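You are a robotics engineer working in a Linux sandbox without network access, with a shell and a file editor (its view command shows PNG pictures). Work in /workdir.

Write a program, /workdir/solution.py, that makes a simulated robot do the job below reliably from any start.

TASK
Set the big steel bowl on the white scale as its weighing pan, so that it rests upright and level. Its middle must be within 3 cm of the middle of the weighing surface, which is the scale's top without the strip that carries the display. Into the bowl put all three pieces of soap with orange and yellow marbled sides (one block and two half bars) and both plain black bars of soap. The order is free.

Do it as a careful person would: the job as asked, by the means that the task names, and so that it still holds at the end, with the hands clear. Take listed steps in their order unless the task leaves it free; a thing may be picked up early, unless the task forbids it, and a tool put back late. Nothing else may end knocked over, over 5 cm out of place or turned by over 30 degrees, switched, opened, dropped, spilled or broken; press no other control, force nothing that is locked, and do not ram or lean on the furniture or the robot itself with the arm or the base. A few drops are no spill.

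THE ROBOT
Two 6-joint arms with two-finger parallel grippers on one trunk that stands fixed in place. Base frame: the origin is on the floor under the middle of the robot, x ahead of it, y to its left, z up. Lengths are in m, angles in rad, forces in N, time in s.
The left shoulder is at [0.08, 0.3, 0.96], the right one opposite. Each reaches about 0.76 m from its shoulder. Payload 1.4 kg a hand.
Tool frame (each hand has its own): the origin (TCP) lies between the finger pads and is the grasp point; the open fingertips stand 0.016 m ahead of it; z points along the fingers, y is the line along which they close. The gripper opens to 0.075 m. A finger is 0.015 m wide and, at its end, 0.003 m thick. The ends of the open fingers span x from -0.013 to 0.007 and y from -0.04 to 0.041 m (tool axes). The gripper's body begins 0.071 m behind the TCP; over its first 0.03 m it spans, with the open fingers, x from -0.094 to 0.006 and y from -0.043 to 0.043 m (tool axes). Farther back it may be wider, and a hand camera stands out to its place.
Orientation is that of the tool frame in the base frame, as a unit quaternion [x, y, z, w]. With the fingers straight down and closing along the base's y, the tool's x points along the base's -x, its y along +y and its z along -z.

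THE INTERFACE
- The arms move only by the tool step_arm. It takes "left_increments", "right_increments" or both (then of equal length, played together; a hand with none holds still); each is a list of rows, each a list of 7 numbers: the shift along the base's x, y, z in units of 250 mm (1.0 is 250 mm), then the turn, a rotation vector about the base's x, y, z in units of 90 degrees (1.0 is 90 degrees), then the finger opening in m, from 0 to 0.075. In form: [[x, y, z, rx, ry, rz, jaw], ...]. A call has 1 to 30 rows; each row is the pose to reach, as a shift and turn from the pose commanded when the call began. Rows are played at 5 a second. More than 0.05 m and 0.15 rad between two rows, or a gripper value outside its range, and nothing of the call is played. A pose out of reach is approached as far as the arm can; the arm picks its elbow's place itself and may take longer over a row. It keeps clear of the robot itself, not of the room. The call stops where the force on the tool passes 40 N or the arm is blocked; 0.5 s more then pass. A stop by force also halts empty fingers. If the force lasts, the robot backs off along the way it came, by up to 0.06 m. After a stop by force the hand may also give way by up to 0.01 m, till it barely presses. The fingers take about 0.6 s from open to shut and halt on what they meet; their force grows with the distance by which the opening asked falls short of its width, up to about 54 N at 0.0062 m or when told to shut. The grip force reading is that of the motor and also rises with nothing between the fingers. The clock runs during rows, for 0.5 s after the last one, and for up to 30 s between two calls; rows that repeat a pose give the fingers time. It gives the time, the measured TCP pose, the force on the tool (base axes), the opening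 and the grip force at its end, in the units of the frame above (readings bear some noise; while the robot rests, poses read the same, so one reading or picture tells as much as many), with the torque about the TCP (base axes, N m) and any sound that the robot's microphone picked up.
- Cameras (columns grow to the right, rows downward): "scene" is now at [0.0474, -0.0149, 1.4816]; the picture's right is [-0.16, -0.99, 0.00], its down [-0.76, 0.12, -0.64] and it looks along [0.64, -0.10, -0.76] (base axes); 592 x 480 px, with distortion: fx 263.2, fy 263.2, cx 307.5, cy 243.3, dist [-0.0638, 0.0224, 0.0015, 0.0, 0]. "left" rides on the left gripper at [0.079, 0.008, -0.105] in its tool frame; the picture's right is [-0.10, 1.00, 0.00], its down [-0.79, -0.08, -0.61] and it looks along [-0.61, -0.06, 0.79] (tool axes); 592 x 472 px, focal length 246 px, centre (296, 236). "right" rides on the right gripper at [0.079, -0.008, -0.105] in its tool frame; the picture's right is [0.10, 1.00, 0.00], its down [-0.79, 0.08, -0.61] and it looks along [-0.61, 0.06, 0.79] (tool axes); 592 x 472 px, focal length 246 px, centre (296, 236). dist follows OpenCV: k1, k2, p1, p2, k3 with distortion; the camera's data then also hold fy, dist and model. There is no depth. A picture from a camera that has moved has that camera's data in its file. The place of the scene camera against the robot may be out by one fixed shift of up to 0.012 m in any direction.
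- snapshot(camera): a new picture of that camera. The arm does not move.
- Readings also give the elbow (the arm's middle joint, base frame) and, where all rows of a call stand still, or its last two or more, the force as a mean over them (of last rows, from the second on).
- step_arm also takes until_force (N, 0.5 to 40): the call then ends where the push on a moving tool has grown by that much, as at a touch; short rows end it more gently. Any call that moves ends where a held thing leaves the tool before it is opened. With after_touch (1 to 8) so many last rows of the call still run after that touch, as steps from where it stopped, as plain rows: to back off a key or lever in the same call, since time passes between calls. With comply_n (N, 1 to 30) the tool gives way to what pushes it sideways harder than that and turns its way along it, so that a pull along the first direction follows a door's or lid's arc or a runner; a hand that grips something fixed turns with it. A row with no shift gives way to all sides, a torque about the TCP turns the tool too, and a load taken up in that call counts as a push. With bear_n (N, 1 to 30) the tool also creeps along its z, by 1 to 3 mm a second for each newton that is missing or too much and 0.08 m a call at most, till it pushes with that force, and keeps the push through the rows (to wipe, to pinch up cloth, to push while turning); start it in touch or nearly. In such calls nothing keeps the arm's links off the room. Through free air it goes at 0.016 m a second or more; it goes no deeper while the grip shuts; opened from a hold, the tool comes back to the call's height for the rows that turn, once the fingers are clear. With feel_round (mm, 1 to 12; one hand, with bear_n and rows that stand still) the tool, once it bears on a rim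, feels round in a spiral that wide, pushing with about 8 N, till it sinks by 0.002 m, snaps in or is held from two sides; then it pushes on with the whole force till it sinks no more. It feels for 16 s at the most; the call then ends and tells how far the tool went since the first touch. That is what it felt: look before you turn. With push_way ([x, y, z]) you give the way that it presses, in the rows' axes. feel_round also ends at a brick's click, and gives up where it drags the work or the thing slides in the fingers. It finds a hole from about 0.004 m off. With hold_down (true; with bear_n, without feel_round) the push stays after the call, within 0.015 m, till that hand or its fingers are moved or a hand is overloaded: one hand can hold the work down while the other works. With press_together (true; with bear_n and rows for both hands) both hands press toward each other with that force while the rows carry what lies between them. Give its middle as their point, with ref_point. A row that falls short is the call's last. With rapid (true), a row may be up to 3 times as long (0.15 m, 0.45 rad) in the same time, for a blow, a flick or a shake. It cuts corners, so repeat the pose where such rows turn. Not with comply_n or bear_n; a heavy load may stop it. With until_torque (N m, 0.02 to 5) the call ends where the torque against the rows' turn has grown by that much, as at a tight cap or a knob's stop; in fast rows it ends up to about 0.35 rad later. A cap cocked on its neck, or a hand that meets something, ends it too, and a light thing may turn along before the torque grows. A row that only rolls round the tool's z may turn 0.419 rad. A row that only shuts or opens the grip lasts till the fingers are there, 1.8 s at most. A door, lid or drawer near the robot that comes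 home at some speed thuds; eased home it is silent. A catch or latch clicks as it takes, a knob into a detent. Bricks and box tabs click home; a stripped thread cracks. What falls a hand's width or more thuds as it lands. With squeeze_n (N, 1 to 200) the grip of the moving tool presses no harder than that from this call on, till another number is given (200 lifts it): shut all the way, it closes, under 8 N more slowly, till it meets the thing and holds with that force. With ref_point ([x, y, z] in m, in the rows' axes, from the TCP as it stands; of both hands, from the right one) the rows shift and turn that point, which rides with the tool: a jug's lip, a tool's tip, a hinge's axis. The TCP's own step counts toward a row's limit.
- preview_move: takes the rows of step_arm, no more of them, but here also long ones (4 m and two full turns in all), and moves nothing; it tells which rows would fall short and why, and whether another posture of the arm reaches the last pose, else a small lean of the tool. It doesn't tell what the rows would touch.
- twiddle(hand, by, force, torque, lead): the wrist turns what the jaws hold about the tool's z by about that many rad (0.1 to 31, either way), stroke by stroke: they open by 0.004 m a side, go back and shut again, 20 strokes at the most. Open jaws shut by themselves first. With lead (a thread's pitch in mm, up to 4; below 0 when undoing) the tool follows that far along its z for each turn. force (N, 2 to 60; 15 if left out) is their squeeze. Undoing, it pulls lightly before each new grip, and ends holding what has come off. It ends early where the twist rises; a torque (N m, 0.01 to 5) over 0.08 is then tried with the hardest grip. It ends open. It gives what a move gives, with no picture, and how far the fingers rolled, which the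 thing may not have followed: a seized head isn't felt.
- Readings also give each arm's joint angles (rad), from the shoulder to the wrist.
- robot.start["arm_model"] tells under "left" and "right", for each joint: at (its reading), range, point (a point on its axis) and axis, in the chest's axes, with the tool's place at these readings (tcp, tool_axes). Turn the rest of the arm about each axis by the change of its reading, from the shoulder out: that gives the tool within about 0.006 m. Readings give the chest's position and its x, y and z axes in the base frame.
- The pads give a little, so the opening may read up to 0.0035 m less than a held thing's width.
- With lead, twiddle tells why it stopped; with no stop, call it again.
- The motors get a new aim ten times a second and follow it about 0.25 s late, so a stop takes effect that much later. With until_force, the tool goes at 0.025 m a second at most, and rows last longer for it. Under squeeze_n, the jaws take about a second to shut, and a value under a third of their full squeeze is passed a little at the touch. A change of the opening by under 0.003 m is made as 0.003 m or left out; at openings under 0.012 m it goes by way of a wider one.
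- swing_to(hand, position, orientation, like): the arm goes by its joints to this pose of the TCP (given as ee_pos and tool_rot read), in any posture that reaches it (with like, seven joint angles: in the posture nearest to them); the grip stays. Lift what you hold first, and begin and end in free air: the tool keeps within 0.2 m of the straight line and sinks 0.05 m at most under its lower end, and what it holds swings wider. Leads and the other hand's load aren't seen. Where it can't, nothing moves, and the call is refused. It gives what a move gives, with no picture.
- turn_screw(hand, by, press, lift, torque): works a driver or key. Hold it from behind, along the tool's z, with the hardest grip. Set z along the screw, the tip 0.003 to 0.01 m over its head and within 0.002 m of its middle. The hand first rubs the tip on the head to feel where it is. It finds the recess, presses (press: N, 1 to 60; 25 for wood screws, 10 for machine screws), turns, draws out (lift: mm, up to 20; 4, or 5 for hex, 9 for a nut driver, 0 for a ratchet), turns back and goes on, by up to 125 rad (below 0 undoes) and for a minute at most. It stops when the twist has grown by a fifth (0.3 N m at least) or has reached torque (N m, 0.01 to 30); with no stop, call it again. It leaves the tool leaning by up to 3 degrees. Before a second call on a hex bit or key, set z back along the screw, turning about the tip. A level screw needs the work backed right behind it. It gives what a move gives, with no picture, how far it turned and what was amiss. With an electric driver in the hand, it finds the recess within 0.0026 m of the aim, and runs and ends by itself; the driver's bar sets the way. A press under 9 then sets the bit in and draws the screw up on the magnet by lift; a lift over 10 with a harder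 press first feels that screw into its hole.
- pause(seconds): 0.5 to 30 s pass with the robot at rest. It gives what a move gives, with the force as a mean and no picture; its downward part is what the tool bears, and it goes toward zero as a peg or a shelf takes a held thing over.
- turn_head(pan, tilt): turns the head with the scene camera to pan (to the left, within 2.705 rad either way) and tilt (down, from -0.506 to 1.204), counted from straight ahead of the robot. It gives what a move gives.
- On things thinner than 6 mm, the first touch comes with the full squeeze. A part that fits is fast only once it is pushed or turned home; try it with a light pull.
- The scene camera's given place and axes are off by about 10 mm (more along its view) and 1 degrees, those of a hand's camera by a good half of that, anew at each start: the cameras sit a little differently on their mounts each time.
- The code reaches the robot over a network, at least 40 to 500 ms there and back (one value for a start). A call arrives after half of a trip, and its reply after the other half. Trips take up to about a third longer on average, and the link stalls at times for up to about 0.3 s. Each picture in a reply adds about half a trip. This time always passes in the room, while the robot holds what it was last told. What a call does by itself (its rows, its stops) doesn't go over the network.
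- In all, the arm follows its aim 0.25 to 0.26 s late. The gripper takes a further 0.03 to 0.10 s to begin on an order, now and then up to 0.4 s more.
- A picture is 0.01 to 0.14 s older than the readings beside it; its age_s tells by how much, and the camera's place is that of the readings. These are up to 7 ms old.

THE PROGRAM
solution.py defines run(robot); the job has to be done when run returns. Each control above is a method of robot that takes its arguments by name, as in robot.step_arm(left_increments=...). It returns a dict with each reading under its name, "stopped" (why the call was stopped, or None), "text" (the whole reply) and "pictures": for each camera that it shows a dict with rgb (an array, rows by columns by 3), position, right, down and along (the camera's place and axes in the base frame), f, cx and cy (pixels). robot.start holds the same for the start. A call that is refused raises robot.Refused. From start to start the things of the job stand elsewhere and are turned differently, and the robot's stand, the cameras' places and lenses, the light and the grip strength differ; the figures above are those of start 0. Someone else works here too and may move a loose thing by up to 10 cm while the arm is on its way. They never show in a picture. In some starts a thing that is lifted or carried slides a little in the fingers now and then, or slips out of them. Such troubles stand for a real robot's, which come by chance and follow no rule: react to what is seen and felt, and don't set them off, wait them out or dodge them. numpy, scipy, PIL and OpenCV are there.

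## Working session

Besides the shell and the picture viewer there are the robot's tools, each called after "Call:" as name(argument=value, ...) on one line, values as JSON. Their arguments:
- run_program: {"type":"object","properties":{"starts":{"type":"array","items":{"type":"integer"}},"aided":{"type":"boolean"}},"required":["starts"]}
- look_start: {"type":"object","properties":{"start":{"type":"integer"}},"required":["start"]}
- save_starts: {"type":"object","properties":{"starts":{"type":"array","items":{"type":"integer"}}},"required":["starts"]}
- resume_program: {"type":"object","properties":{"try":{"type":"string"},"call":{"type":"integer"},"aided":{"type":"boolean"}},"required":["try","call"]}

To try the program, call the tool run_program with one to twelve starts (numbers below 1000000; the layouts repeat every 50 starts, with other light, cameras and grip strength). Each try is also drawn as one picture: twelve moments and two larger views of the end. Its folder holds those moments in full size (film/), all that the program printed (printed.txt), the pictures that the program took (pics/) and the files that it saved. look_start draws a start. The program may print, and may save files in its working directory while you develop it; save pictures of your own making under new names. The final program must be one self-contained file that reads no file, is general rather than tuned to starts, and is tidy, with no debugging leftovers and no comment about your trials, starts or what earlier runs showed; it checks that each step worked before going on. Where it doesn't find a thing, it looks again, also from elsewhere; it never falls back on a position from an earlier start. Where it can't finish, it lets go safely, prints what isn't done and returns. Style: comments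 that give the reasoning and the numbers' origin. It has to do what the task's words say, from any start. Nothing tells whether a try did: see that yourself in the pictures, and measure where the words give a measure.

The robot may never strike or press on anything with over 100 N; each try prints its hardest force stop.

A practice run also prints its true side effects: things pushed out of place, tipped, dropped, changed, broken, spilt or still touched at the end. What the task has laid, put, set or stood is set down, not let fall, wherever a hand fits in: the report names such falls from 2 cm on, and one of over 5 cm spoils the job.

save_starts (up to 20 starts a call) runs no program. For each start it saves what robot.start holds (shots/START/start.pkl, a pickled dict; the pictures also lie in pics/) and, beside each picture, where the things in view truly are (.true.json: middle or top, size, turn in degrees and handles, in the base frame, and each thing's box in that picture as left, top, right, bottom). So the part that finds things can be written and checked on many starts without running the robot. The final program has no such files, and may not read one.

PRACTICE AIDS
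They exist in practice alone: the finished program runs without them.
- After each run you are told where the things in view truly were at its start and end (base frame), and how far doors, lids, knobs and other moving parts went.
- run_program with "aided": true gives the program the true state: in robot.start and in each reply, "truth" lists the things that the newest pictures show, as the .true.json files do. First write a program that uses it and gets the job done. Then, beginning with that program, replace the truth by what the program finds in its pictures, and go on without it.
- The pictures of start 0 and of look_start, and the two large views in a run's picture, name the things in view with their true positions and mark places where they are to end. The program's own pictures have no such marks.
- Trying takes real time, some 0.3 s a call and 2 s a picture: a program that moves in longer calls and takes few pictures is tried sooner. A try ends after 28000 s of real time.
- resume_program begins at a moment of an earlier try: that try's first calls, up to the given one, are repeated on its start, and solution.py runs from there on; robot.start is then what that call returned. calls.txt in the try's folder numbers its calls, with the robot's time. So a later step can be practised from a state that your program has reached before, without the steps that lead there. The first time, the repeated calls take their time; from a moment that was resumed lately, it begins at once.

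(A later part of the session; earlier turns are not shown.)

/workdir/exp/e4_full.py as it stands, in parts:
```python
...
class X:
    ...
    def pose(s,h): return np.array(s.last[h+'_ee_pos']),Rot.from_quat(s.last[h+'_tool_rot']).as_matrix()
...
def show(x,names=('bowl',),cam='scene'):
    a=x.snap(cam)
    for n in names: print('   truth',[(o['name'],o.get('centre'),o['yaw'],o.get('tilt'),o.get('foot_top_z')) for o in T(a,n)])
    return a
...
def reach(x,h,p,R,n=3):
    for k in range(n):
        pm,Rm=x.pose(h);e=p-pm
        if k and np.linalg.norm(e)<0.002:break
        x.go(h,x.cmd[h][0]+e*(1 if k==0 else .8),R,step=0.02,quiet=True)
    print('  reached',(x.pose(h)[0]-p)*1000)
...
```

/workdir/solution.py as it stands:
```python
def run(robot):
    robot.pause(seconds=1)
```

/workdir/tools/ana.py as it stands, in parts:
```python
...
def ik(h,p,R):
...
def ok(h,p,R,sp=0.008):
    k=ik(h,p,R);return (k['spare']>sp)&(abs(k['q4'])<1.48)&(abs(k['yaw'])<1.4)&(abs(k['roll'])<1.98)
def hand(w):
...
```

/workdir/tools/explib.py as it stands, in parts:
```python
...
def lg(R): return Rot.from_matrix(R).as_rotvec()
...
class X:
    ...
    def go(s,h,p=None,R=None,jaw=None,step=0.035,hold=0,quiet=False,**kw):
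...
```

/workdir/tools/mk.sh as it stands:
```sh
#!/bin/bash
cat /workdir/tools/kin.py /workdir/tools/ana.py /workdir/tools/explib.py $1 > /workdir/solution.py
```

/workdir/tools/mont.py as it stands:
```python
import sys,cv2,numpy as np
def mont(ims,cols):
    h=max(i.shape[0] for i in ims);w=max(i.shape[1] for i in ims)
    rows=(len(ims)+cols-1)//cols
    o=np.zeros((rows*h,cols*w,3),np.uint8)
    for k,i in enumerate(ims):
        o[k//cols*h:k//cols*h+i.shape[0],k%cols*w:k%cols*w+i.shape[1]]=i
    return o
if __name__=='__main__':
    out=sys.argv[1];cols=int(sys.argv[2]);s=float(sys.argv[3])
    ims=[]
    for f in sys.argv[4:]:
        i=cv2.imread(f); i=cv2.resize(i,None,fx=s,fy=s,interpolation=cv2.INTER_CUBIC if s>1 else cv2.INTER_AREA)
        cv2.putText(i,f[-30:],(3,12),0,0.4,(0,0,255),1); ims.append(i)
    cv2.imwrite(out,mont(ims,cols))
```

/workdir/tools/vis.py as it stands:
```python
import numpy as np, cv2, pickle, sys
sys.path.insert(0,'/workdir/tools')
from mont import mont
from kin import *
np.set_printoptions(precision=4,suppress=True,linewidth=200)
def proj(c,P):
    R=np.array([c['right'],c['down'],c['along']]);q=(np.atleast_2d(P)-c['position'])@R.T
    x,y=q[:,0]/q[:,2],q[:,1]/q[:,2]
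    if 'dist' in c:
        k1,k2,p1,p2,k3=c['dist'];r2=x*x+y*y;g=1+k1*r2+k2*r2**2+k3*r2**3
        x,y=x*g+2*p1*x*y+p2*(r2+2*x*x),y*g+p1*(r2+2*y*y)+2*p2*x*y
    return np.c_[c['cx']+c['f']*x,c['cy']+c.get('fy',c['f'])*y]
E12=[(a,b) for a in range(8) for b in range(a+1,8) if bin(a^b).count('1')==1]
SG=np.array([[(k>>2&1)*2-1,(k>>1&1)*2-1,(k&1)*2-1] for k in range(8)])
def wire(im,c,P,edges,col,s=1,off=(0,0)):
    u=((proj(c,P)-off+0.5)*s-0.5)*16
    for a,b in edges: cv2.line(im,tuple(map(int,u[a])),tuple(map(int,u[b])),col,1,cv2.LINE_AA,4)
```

View /workdir/view/a.png

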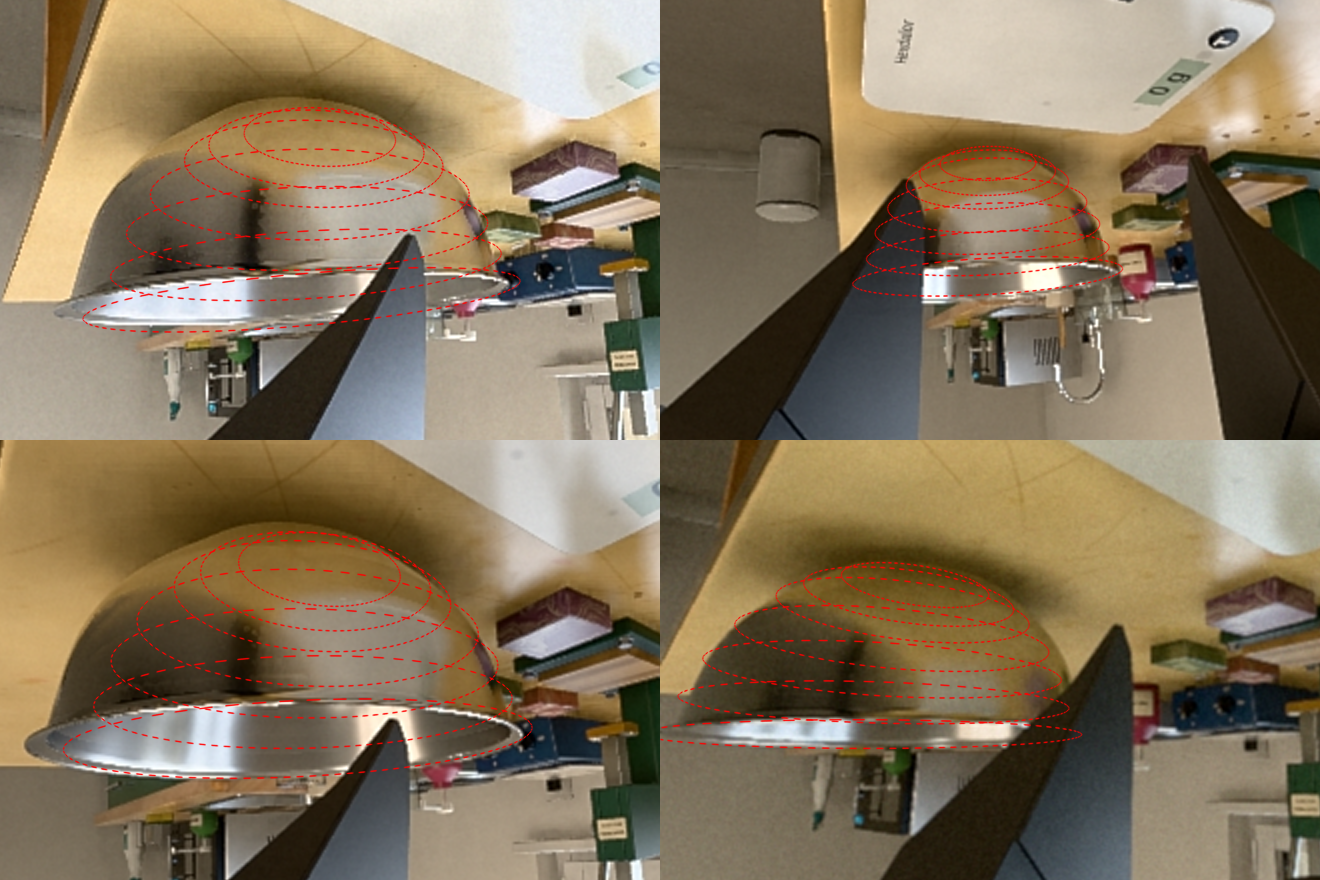

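```bash
cd /workdir; cat > /tmp/place.py <<'E'
import sys;sys.path.insert(0,'/workdir/tools')
from ana import *
import itertools,time
np.set_printoptions(precision=3,suppress=True,linewidth=200)
PH=np.array([0,.012,.025,.05,.075,.1,.122,.125]);PR=np.array([.05,.07,.084,.101,.111,.117,.12,.13])
rr,zz=np.meshgrid(np.arange(0,.3,.002),np.arange(-.05,.25,.002),indexing='ij')
pts=np.c_[np.interp(np.linspace(0,8,400),range(9),np.r_[0,PR]),np.interp(np.linspace(0,8,400),range(9),np.r_[0,PH])]
TAB=np.sqrt(((rr[...,None]-pts[:,0])**2+(zz[...,None]-pts[:,1])**2).min(-1))-.003
def bd(P): 
    r=np.hypot(P[...,0],P[...,1]);return TAB[np.clip((r/.002+.5).astype(int),0,149),np.clip(((P[...,2]+.05)/.002+.5).astype(int),0,149)]
def fl(r): return np.interp(r,np.r_[0,PR[:-1]-.004],np.r_[.003,PH[:-1]+.003])
DOWN=np.diag([-1.,1,-1])
def ori(y,t,r): return Rot.from_euler('ZY',np.c_[y,-t]).as_matrix()@DOWN@Rot.from_euler('z',r[:,None]).as_matrix()
G=np.array(list(itertools.product([-1,0,1],repeat=3)))
def best(pan,size,alpha,s,zg,w):
    # piece in the tool frame: size (along x, closing, height), TCP s toward the camera side, zg above its middle
    R0=ori(np.zeros(1),np.array([alpha]),np.zeros(1))[0]
    piece=(G*size/2-[-s,0,zg])@R0;cen=piece[13]
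    base=np.r_[pan,.878];az=np.arctan2(pan[1]-.3,pan[0]-.06)
    Y,T,Ro=[a.ravel() for a in np.meshgrid(az+np.radians([-30,-15,0,15,30]),np.radians(np.arange(0,81,8)),np.radians(np.arange(-100,101,20)),indexing='ij')]
    R=ori(Y,T,Ro);g=np.arange(-.09,.091,.015);U=np.array([(a,b,0) for a in g for b in g if np.hypot(a,b)<.095])
    PP=np.einsum('nij,kj->nki',R,piece)[:,None]+U[None,:,None]
    r=np.hypot(PP[...,0],PP[...,1]);z=(fl(r)-PP[...,2]).max(-1);good=(r.max(-1)<.108)
    i,j=np.nonzero(good);p=U[j]+np.c_[0*i,0*i,z[i,j]];R=R[i];low=PP[i,j,:,2].min(-1)+p[:,2]
    hov=p+np.c_[0*i,0*i,np.maximum(.02,.11-low)]
    k=ok('left',p+base,R,.012)&ok('left',hov+base,R,.008)
    p,R,hov,i=p[k],R[k],hov[k],i[k];H=hand(w+.016)
    HP=np.einsum('nij,kj->nki',R,H);cl=np.min([bd(HP+(p+(hov-p)*t)[:,None]).min(1) for t in(0,.2,.4,.7,1)],0)
    c=p+R@cen;sc=np.where(cl>.012,c[:,2],9);
    if not len(sc) or sc.min()>1:return 'none'
    b=sc.argmin();return f'{c[b,2]*100:.1f} r{np.hypot(*c[b,:2])*100:.0f} y{np.degrees(Y[i[b]]-az):.0f} t{np.degrees(T[i[b]]):.0f} r{np.degrees(Ro[i[b]]):.0f}'.ljust(24)
for name,size,zg,w,al,ss in(('block',[.045,.034,.089],.028,.034,(0,20),(0,)),('half',[.09,.024,.0375],.004,.024,(0,25),(-.025,0,.025)),('black',[.087,.057,.027],.002,.057,(10,45),(0,.025))):
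  for a in al:
    for s in ss:
        print(name,a,s,[best(np.array(pan),np.array(size),np.radians(a),s,zg,w) for pan in((.512,.02),(.512,-.13),(.612,.02),(.612,-.13))],flush=True)
E
time python /tmp/place.py
```

```text
block 0 0 ['5.2 r2 y-15 t40 r0      ', '8.1 r6 y30 t56 r20      ', '7.9 r5 y15 t48 r80      ', 'none']
block 20 0 ['5.2 r3 y-30 t32 r40     ', '7.8 r6 y-30 t56 r-20    ', '7.4 r5 y15 t56 r-20     ', '10.3 r7 y-15 t64 r-20   ']
half 0 -0.025 ['4.7 r5 y-30 t48 r40     ', '7.0 r7 y-30 t72 r40     ', '6.7 r5 y0 t48 r0        ', '9.0 r6 y-15 t64 r0      ']
half 0 0 ['4.0 r3 y-15 t24 r100    ', '7.5 r7 y-15 t56 r-100   ', '7.0 r7 y0 t56 r100      ', 'none']
half 0 0.025 ['3.5 r4 y15 t32 r-100    ', '6.1 r5 y-15 t48 r-100   ', '6.0 r5 y0 t48 r100      ', 'none']
half 25 -0.025 ['5.0 r5 y0 t32 r-100     ', '7.3 r6 y-15 t72 r40     ', '7.7 r5 y0 t48 r0        ', '9.2 r6 y0 t64 r0        ']
half 25 0 ['4.3 r4 y15 t32 r-100    ', '6.8 r6 y15 t48 r100     ', '6.7 r6 y0 t48 r100      ', 'none']
half 25 0.025 ['4.3 r3 y30 t32 r100     ', '6.7 r7 y0 t56 r-100     ', '6.7 r7 y-15 t56 r-100   ', 'none']
black 10 0 ['4.7 r4 y30 t32 r100     ', '7.7 r6 y15 t48 r100     ', '7.3 r5 y15 t48 r80      ', 'none']
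black 10 0.025 ['4.1 r4 y-15 t32 r100    ', '6.9 r6 y15 t56 r-100    ', '7.4 r6 y0 t56 r100      ', 'none']
black 45 0 ['5.3 r4 y-15 t24 r-100   ', '8.6 r8 y-30 t56 r-100   ', '8.3 r8 y15 t56 r-100    ', 'none']
black 45 0.025 ['5.0 r5 y-30 t40 r80     ', '6.9 r7 y15 t56 r100     ', '5.6 r5 y0 t48 r100      ', 'none']
real	0m21.827s
user	0m19.475s
sys	0m2.551s
```

```bash
cd /workdir; python - <<'E'
import json,collections,numpy as np
C=collections.defaultdict(list)
for n in range(40):
    d=json.load(open(f'shots/{n}/pics/000_scene.true.json'));d=d if isinstance(d,list) else d['things']
    p=[o for o in d if 'pan' in o['name']][0]['top'];b=[o for o in d if 'bowl' in o['name']][0]['centre'];k=[o for o in d if o['name']=='marbled soap bar'][0]
    C[tuple(p[:2])].append(f"{n}:b({b[0]:.2f},{b[1]:.2f})k({k['centre'][0]:.2f},{k['centre'][1]:.2f})")
for k in sorted(C):print(k,round(np.hypot(k[0]-.06,k[1]-.3),3),' '.join(C[k]))
E
```

```text
(0.512, -0.13) 0.624 31:b(0.51,-0.38)k(0.43,0.26)
(0.512, -0.08) 0.591 3:b(0.52,-0.35)k(0.43,0.32) 4:b(0.54,-0.31)k(0.44,0.44) 5:b(0.54,-0.31)k(0.45,0.33) 8:b(0.55,-0.43)k(0.42,0.32) 16:b(0.51,-0.35)k(0.42,0.30) 25:b(0.53,-0.41)k(0.44,0.32)
(0.512, -0.03) 0.56 7:b(0.53,-0.27)k(0.43,0.40) 14:b(0.52,-0.38)k(0.44,0.41)
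(0.562, -0.13) 0.661 1:b(0.57,-0.37)k(0.49,0.31) 21:b(0.59,-0.37)k(0.49,0.28) 29:b(0.58,-0.44)k(0.49,0.27) 30:b(0.59,-0.36)k(0.49,0.33) 36:b(0.57,-0.46)k(0.50,0.33)
(0.562, -0.08) 0.63 9:b(0.58,-0.38)k(0.50,0.31) 11:b(0.56,-0.34)k(0.50,0.31) 13:b(0.56,-0.32)k(0.48,0.31) 18:b(0.57,-0.38)k(0.49,0.37) 22:b(0.59,-0.38)k(0.47,0.36) 23:b(0.58,-0.33)k(0.49,0.37) 27:b(0.59,-0.31)k(0.49,0.34) 32:b(0.59,-0.32)k(0.49,0.30) 33:b(0.58,-0.36)k(0.48,0.37)
(0.562, -0.03) 0.601 12:b(0.59,-0.27)k(0.48,0.40) 19:b(0.59,-0.26)k(0.49,0.41) 28:b(0.59,-0.33)k(0.49,0.43) 38:b(0.58,-0.32)k(0.47,0.40)
(0.562, 0.02) 0.575 6:b(0.57,-0.26)k(0.49,0.44)
(0.612, -0.13) 0.7 10:b(0.68,-0.50)k(0.55,0.33) 20:b(0.62,-0.44)k(0.54,0.31) 34:b(0.64,-0.39)k(0.54,0.31)
(0.612, -0.08) 0.67 0:b(0.60,-0.37)k(0.54,0.36) 2:b(0.64,-0.31)k(0.53,0.32) 17:b(0.64,-0.31)k(0.53,0.30) 24:b(0.62,-0.31)k(0.55,0.37) 35:b(0.61,-0.39)k(0.54,0.33) 37:b(0.60,-0.35)k(0.52,0.34) 39:b(0.60,-0.38)k(0.55,0.38)
(0.612, -0.03) 0.643 15:b(0.62,-0.39)k(0.53,0.39) 26:b(0.64,-0.26)k(0.55,0.37)
```

```bash
cd /workdir; cat > exp/e5.py <<'E'
def run(robot):
    x=X(robot);x.jaw['left']=0;up=np.array([0,0,1.])
    b=np.array([.499,-.079,0]);d=np.array([np.cos(-.7),np.sin(-.7),0]);R=ori(-.7,.9);c=b-d*.088
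    x.go('left',x.cmd['left'][0]+up*.05);x.go('left',c+up*1.05,R);reach(x,'left',c+up*1.03,R)
    for k in range(12):
        z=x.pose('left')[0];a=x.go('left',x.cmd['left'][0]-[0,0,.006],quiet=True);dz=x.pose('left')[0]-z;print(np.round(dz*1000,1),a['left_ft_force'])
        if k>1 and dz[2]>-.004:break
    show(x,('bowl','half'));x.go('left',jaw=0.045,hold=5);x.go('left',c+up*1.08,quiet=True);show(x,('bowl','half'))
    p0,R0=x.cmd['left']
    for sp_x in (0.66,0.664,0.668,0.670,0.672,0.674,0.68):
        p=np.array([sp_x+.03,0.3,0.95]);R=ori(0,0.8)
        t=robot.preview_move(left_increments=[list((p-p0)/.25)+list(lg(R@R0.T)/(np.pi/2))+[.075]])['text'];k=ik('left',p,R);print(round(k['spare'],4),round(k['q3'],2),t[:130])
    print([j['range'] for j in robot.start['arm_model']['left']['joints']] if 'arm_model' in robot.start else 'no model')
E
tools/mk.sh exp/e5.py
```

```text
(no output)
```

Call:
resume_program(try="008_start5", call=36, aided=true)

```text
start 5: the program crashed; ended at 62 s after 20 calls; force stops 0; side effects: honey soap was dropped, not set down; marbled soap half bar was let fall 10 cm into its place; picture: runs/011_start5/film.png
truly, at the start (base frame, m): steel mixing bowl middle [0.54, -0.31, 0.922], turned -90.0 degrees; kitchen scale pan top [0.512, -0.08, 0.878], turned 90.0 degrees; marbled soap half bar middle [0.446, 0.21, 0.916], turned -90.0 degrees; marbled soap half bar middle [0.445, 0.209, 0.879], turned -90.0 degrees; marbled soap bar middle [0.453, 0.327, 0.904], turned 93.0 degrees; tar soap bar middle [0.49, 0.067, 0.9], turned -90.0 degrees; tar soap bar middle [0.486, 0.061, 0.873], turned -90.0 degrees; clay soap bar middle [0.508, 0.364, 0.893], turned -90.0 degrees; plain soap bar middle [0.527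, 0.241, 0.873], turned -90.0 degrees; plain soap bar middle [0.527, 0.24, 0.9], turned -90.0 degrees; clay soap bar middle [0.53, 0.364, 0.893], turned -90.0 degrees; plain soap bar middle [0.529, 0.223, 0.929], turned -90.0 degrees; rose soap bar middle [0.552, 0.365, 0.893], turned -90.0 degrees; rose soap bar middle [0.572, 0.364, 0.892], turned -90.0 degrees; sage soap bar middle [0.595, 0.26, 0.893], turned -90.0 degrees; rose soap bar middle [0.595, 0.364, 0.892], turned -90.0 degrees
truly, at the end (base frame, m): steel mixing bowl middle [0.505, -0.086, 0.94], turned -92.0 degrees; marbled soap half bar middle [0.505, -0.081, 0.9], turned -22.0 degrees; marbled soap half bar middle [0.445, 0.209, 0.879], turned -90.0 degrees; marbled soap bar middle [0.453, 0.327, 0.904], turned 93.0 degrees; tar soap bar middle [0.49, 0.067, 0.9], turned -90.0 degrees; tar soap bar middle [0.486, 0.061, 0.873], turned -90.0 degrees; kitchen scale middle [0.53, -0.08, 0.869], turned 90.0 degrees; charcoal soap bar middle [0.579, 0.149, 0.893], turned -90.0 degrees; plain soap bar middle [0.529, 0.223, 0.929], turned -90.0 degrees; plain soap bar middle [0.527, 0.24, 0.9], turned -90.0 degrees; plain soap bar middle [0.527, 0.241, 0.873], turned -90.0 degrees; madder soap bar middle [0.766, 0.022, 0.882], turned -90.0 degrees; fresh lavender soap bar middle [0.725, -0.25, 0.872], turned -86.0 degrees
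truly, parts that move: press ram slides from 0 (shut) to 38 (open) mm: -0 at the start, -0 to -0 on the way, -0 at the end; press lever turns from 0 (shut) to 90 (open) degrees: -0 at the start, -0 to -0 on the way, -0 at the end; kitchen scale tare button slides from 0 (shut) to 2 (open) mm: -0 at the start, -0 to -0 on the way, -0 at the end
49.6 left [ 0.4504 -0.0357  1.0479] err [-4.9  5.5  8.1] [-0.1 -0.3  0. ] F [-6.6, 5.5, -6.3] T [-0.13, -0.05, -0.03] w 0.0227 52.6  
50.9 left [ 0.4317 -0.0223  1.05  ] err [-0.8  5.2 -0.9] [ 0.8  0.7 -0. ] F [3.4, -2.9, 1.9] T [0.03, 0.13, -0.02] w 0.0227 53.0  
  reached [ 0.4061 -0.7912 -2.7   ]
[-0.4 -0.1 -6.3] [3.6, -2.9, 2.2]
[ 0.1  0.5 -5.5] [2.9, -2.3, 1.6]
[-0.7  0.3 -5.4] [1.4, -2.9, 0.7]
[ 0.6 -0.4 -3. ] [4.3, -1.1, 3.4]
   truth [('steel mixing bowl', [0.496, -0.075, 0.946], -92.0, 8, [0.859, 1.033])]
   truth [('marbled soap half bar', [0.43, -0.023, 1.008], -14.0, 43, [0.958, 1.057]), ('marbled soap half bar', [0.445, 0.209, 0.879], -90.0, 0, [0.86, 0.899])]
59.3 left [ 0.4298 -0.0275  0.9982] err [1.5 4.9 6.6] [-0.1 -0.7  0.2] F [1.8, -0.9, 1.3] T [0.01, 0.02, -0.08] w 0.0447 0.0  ['left_mean force: [2.39, -1.43, 1.42]', 'right_mean force: [1.19, -0.42, 1.06]']
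   truth [('steel mixing bowl', [0.505, -0.086, 0.94], -92.0, 0, [0.878, 1.003])]
   truth [('marbled soap half bar', [0.505, -0.081, 0.9], -22.0, 1, [0.88, 0.92]), ('marbled soap half bar', [0.445, 0.209, 0.879], -90.0, 0, [0.86, 0.899])]
0.0113 0.66 every row is in reach
0.0076 0.58 every row is in reach
0.0038 0.48 every row is in reach
0.002 0.42 every row is in reach
0.0001 0.28 every row is in reach
-0.0017 0.24 every row is in reach
-0.0073 0.24 left hand would fall short: row 1 (row 1: the arm is stretched; short by 0.011 m and 0.017 rad; no clear posture reaches the last 
Traceback (most recent call last):
  File "solution.py", line 160, in run
    print([j['range'] for j in robot.start['arm_model']['left']['joints']] if 'arm_model' in robot.start else 'no model')
                               ~~~~~~~~~~~~~~~~~~~~~~~~~~~~~~~~^^^^^^^^^^
KeyError: 'joints'
```

```bash
cd /workdir; cat > /tmp/place2.py <<'E'
exec(open('/tmp/place.py').read().split('def best')[0])
def best(pan,size,alpha,s,zg,w,h='left',CL=.008):
    R0=ori(np.zeros(1),np.array([alpha]),np.zeros(1))[0]
    piece=(G*size/2-[-s,0,zg])@R0;cen=piece[13]
    base=np.r_[pan,.878];az=np.arctan2(pan[1]-.3*SIDE[h],pan[0]-.06);H=hand(w+.012);rng=np.random.default_rng(0);out=[]
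    for ro in(-1.6,0,1.6):
        mu=np.array([az,.85,ro,-.04*np.cos(az),-.04*np.sin(az),.07]);sd=np.array([.3,.2,.5,.03,.03,.02])
        for it in range(14):
            X=mu+sd*rng.standard_normal((400,6));R=ori(X[:,0],X[:,1],X[:,2]);p=X[:,3:]
            k=ik(h,p+base,R);PP=np.einsum('nij,kj->nki',R,piece)+p[:,None];HP=np.einsum('nij,kj->nki',R,H)+p[:,None]
            r=np.hypot(PP[...,0],PP[...,1]);gap=(PP[...,2]-fl(r)).min(1);cl=bd(HP).min(1)
            rh=np.hypot(HP[...,0],HP[...,1]);ins=(rh<.118)&(HP[...,2]>fl(rh));thru=(~ins&(HP[...,2]<.125)&(H[:,2]>-.105)&(H[:,0]<.02)).sum(1)
            v=np.maximum(0,.005-k['spare'])+np.maximum(0,abs(k['roll'])-1.98)*.1+np.maximum(0,abs(k['q4'])-1.48)*.1+np.maximum(0,-gap)+np.maximum(0,CL-cl)+np.maximum(0,r.max(1)-.11)+.002*thru
            c=PP[:,13,2]+6*v;e=np.argsort(c)[:30];mu=X[e].mean(0);sd=.6*X[e].std(0)*1.3+.4*sd*.8
        out.append((c[e[0]],X[e[0]],gap[e[0]],PP[e[0],13]))
    c,x,g,ce=min(out,key=lambda a:a[0]);return f'{c*100:.1f} r{np.hypot(*ce[:2])*100:.0f} g{g*100:.0f} y{np.degrees(x[0]-az):.0f} t{np.degrees(x[1]):.0f} r{np.degrees(x[2]):.0f}'.ljust(28)
if __name__=='__main__':
 for name,size,zg,w,al,ss in(('block',[.045,.034,.089],.032,.034,(-10,15,40),(0,)),('half',[.09,.024,.0375],.004,.024,(-20,10,40),(-.03,0,.03)),('black',[.087,.057,.027],.002,.057,(10,45),(0,.027))):
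  for a in al:
    for s in ss:
        print(name,a,s,*[best(np.array(pan),np.array(size),np.radians(a),s,zg,w) for pan in((.55,-.08),(.6,-.08),(.6,-.13))],flush=True)
E
time python /tmp/place2.py
```

```text
block -10 0 4.9 r2 g0 y6 t40 r0          4.8 r2 g0 y1 t42 r-0         6.4 r1 g2 y-10 t52 r-1      
block 15 0 5.3 r3 g0 y-13 t35 r-0       5.3 r2 g0 y8 t48 r-0         5.4 r2 g0 y-8 t52 r-2       
block 40 0 5.0 r2 g0 y13 t43 r1         5.1 r3 g0 y10 t49 r1         5.2 r3 g0 y-1 t53 r1        
half -20 -0.03 5.3 r4 g0 y15 t43 r3         5.5 r3 g0 y16 t50 r6         5.6 r4 g0 y-10 t55 r-0      
half -20 0 5.9 r4 g0 y0 t32 r8          6.6 r4 g1 y-12 t43 r-2       8.0 r3 g3 y-10 t52 r-1      
half -20 0.03 3.3 r3 g0 y-12 t36 r-124     4.4 r3 g1 y5 t48 r114        7.8 r3 g3 y3 t55 r98        
half 10 -0.03 6.5 r5 g0 y-9 t44 r8         6.5 r5 g0 y7 t52 r6          6.6 r5 g0 y0 t59 r0         
half 10 0 5.9 r4 g0 y-0 t33 r4         6.4 r4 g0 y-12 t43 r-1       7.9 r3 g3 y-11 t53 r-1      
half 10 0.03 3.7 r2 g0 y-6 t33 r-103      4.0 r4 g0 y7 t49 r111        6.8 r4 g3 y4 t54 r97        
half 40 -0.03 6.2 r6 g1 y-14 t43 r93       8.0 r6 g0 y10 t56 r0         8.0 r5 g0 y18 t61 r-3       
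half 40 0 5.3 r5 g0 y-0 t36 r87        6.4 r4 g0 y-1 t44 r-0        7.9 r4 g3 y-0 t52 r-0       
half 40 0.03 4.2 r3 g0 y2 t37 r78         4.7 r4 g0 y-3 t44 r-101      8.4 r1 g5 y2 t52 r3         
black 10 0 5.7 r3 g2 y2 t35 r94         6.7 r4 g1 y-2 t44 r0         7.9 r4 g2 y-12 t52 r-3      
black 10 0.027 4.1 r2 g0 y-6 t34 r-102      4.7 r4 g0 y-6 t48 r-106      7.3 r4 g3 y2 t55 r98        
black 45 0 5.3 r6 g0 y18 t38 r86        6.1 r5 g1 y3 t47 r98         7.8 r1 g1 y-2 t59 r-0       
black 45 0.027 4.5 r3 g1 y-10 t31 r-1       5.2 r4 g0 y5 t47 r92         6.8 r4 g2 y-7 t56 r-90      
real	0m12.616s
user	0m12.357s
sys	0m0.389s
```

```bash
cd /workdir; cat > /tmp/col.py <<'E'
import sys;sys.path.insert(0,'/workdir/tools')
from vis import *
import json
ims=[]
for n in range(0,40,2):
    s=pickle.load(open(f'/workdir/shots/{n}/start.pkl','rb'));c=s['pictures']['scene']
    d=json.load(open(f'/workdir/shots/{n}/pics/000_scene.true.json'));d=d if isinstance(d,list) else d['things']
    p=np.array([o for o in d if 'pan' in o['name']][0]['top'])
    u=proj(c,p+[-.02,.2,0])[0].astype(int);x0=max(0,u[0]-105);y0=u[1]-38
    ims.append(cv2.resize(c['rgb'][y0:y0+84,x0:x0+210,::-1],None,fx=2,fy=2,interpolation=cv2.INTER_CUBIC))
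    g=lambda q:np.median(c['rgb'][tuple(slice(int(v)-2,int(v)+3) for v in proj(c,p+q)[0][::-1])].reshape(-1,3),0).astype(int)
    print(n,'scale',g([0,0,0]),'bench',g([-.085,.16,-.018]),g([.17,0.02,-.018]),'half',g([-.08,.29,.02]),'tar',g([-.022,.147,.036]))
cv2.imwrite('/workdir/view/a.png',mont(ims,4))
E
python /tmp/col.py
```

```text
0 scale [239 255 255] bench [198 186 143] [219 210 176] half [146 111  21] tar [ 89 108 127]
2 scale [209 209 199] bench [171 142  89] [190 170 142] half [184 125  43] tar [ 85  96 102]
4 scale [175 175 167] bench [144 116  59] [184 164 136] half [132  89  22] tar [52 63 72]
6 scale [189 185 171] bench [143 117  71] [187 162 123] half [26 24 19] tar [76 82 84]
8 scale [198 199 193] bench [182 153  95] [190 170 142] half [114  86  20] tar [53 61 70]
10 scale [248 247 243] bench [244 207 159] [248 227 203] half [175 127  38] tar [114 132 151]
12 scale [191 196 186] bench [165 143  87] [186 172 144] half [102  75  11] tar [64 76 84]
14 scale [244 242 229] bench [189 157  93] [249 219 171] half [103  76  29] tar [ 89  97 102]
16 scale [225 221 221] bench [210 175 118] [215 190 165] half [142  99  22] tar [65 73 88]
18 scale [255 255 255] bench [196 171 107] [248 248 230] half [161 100  13] tar [118 138 153]
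20 scale [255 255 251] bench [212 175 102] [255 241 198] half [188 119  31] tar [134 145 152]
22 scale [217 215 213] bench [152 122  65] [205 186 164] half [141  88  15] tar [ 83  93 104]
24 scale [218 215 204] bench [209 176 119] [199 168 118] half [121  85   9] tar [80 89 98]
26 scale [197 201 197] bench [162 136  85] [204 184 149] half [83 60 29] tar [78 89 96]
28 scale [203 203 204] bench [141 109  52] [180 159 138] half [106  65   7] tar [ 82  91 105]
30 scale [246 243 239] bench [243 203 148] [250 237 221] half [240 184  96] tar [150 160 172]
32 scale [210 217 216] bench [205 182 136] [188 177 153] half [143 111  40] tar [ 90 100 109]
34 scale [205 215 221] bench [192 169 124] [178 168 154] half [223 182 101] tar [70 81 95]
36 scale [232 245 249] bench [190 164 103] [229 224 206] half [184 130  43] tar [104 119 134]
38 scale [225 224 210] bench [205 167  97] [213 190 151] half [114  84  17] tar [72 84 90]
```

View /workdir/view/a.png

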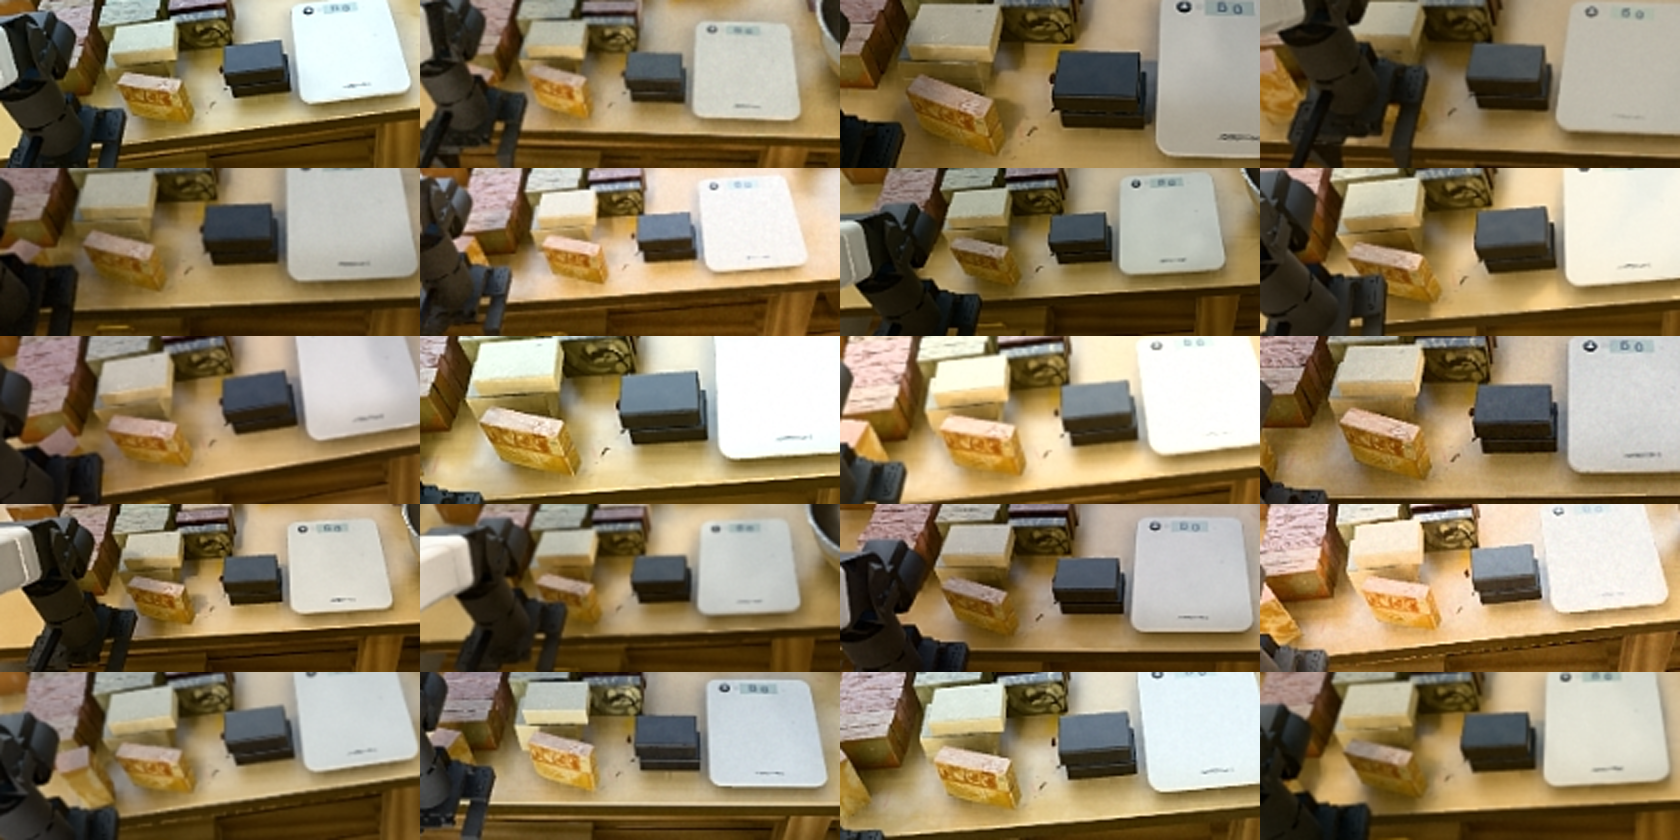

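```bash
cd /workdir; cat > /tmp/tip.py <<'E'
import sys;sys.path.insert(0,'/workdir/tools')
from vis import *
from scipy.spatial.transform import Rotation as Rot
ims=[]
for n in range(12):
    s=pickle.load(open(f'/workdir/shots/{n}/start.pkl','rb'));h='left' if n<8 else 'right';c=s['pictures'][h]
    p=np.array(s[h+'_ee_pos']);R=Rot.from_quat(s[h+'_tool_rot']).as_matrix()
    print(n,c['f'],c['cx'],c['cy'],R.T@(c['position']-p),R.T@c['along'],s[h+'_gripper_width'])
    im=cv2.resize((255*(c['rgb'][...,::-1]/255.)**.6).astype(np.uint8),None,fx=1.5,fy=1.5,interpolation=cv2.INTER_CUBIC)
    for y in(-.0375,.0375):
        Q=np.array([[.006,y,.015],[-.012,y,.015],[.004,y,-.06],[-.088,y,-.06],[.004,y*1.6,-.06]])@R.T+p;wire(im,c,Q,[(0,1),(0,2),(1,3),(0,4)],(0,0,255),1.5)
    ims.append(im[255:600,200:700][:,30:470])
cv2.imwrite('/workdir/view/a.png',mont(ims,4))
m=s['arm_model']['left'];print(type(m),m if not isinstance(m,dict) else {k:v for k,v in m.items()})
E
python /tmp/tip.py
```

```text
0 245.7 296.0 236.0 [ 0.0803  0.0071 -0.1049] [-0.6092 -0.0596  0.7908] 0.0751
1 245.7 296.0 236.0 [ 0.0801  0.007  -0.1049] [-0.6084 -0.0585  0.7914] 0.0752
2 245.7 296.0 236.0 [ 0.0778  0.0085 -0.105 ] [-0.6084 -0.0598  0.7914] 0.0751
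3 245.7 296.0 236.0 [ 0.0781  0.0079 -0.1048] [-0.6101 -0.0603  0.7901] 0.075
4 245.7 296.0 236.0 [ 0.0798  0.0086 -0.1049] [-0.6108 -0.0594  0.7896] 0.075
5 245.7 296.0 236.0 [ 0.0797  0.0071 -0.1048] [-0.6092 -0.0612  0.7907] 0.075
6 245.7 296.0 236.0 [ 0.0789  0.0068 -0.1047] [-0.6095 -0.0613  0.7903] 0.0751
7 245.7 296.0 236.0 [ 0.0781  0.0083 -0.1047] [-0.608  -0.0616  0.7915] 0.075
8 245.7 296.0 236.0 [ 0.0788 -0.0071 -0.1057] [-0.61    0.0608  0.7901] 0.075
9 245.7 296.0 236.0 [ 0.0789 -0.0077 -0.106 ] [-0.6077  0.0611  0.7918] 0.0749
10 245.7 296.0 236.0 [ 0.0785 -0.0078 -0.1065] [-0.6085  0.0573  0.7914] 0.075
11 245.7 296.0 236.0 [ 0.0789 -0.0082 -0.1063] [-0.6096  0.0594  0.7905] 0.0751
<class 'dict'> {'at': [0.00454, 0.13788, 0.0, 2.0642, 0.93724, 1.5769, -0.00349], 'range': [[-2.58309, 3.01942], [-1.53589, 2.05949], [0.0, 0.0], [0.03491, 3.05433], [-1.53589, 1.53589], [0.03491, 3.10669], [-2.05949, 2.05949]], 'point': [[0.06, 0.3, -0.0409], [0.08, 0.2999, 0.0], [0.08, 0.2999, 0.0], [0.1163, 0.2997, 0.2615], [0.3495, 0.2987, 0.1653], [0.3891, 0.2985, 0.0914], [0.3497, 0.2989, 0.056]], 'axis': [[0.0, 0.0, -1.0], [0.0045, 1.0, 0.0], [0.0, 0.0, 0.0], [0.0045, 1.0, 0.0], [0.0045, 1.0, 0.0], [1.0, -0.0045, 0.0021], [-0.0021, -0.0061, 1.0]], 'slides': [False, False, False, False, False, False, False], 'tcp': [0.306, 0.3001, -0.0751], 'tool_axes': [[-1.0, 0.0079, -0.002], [0.0079, 1.0, 0.0061], [0.0021, 0.0061, -1.0]]}
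```

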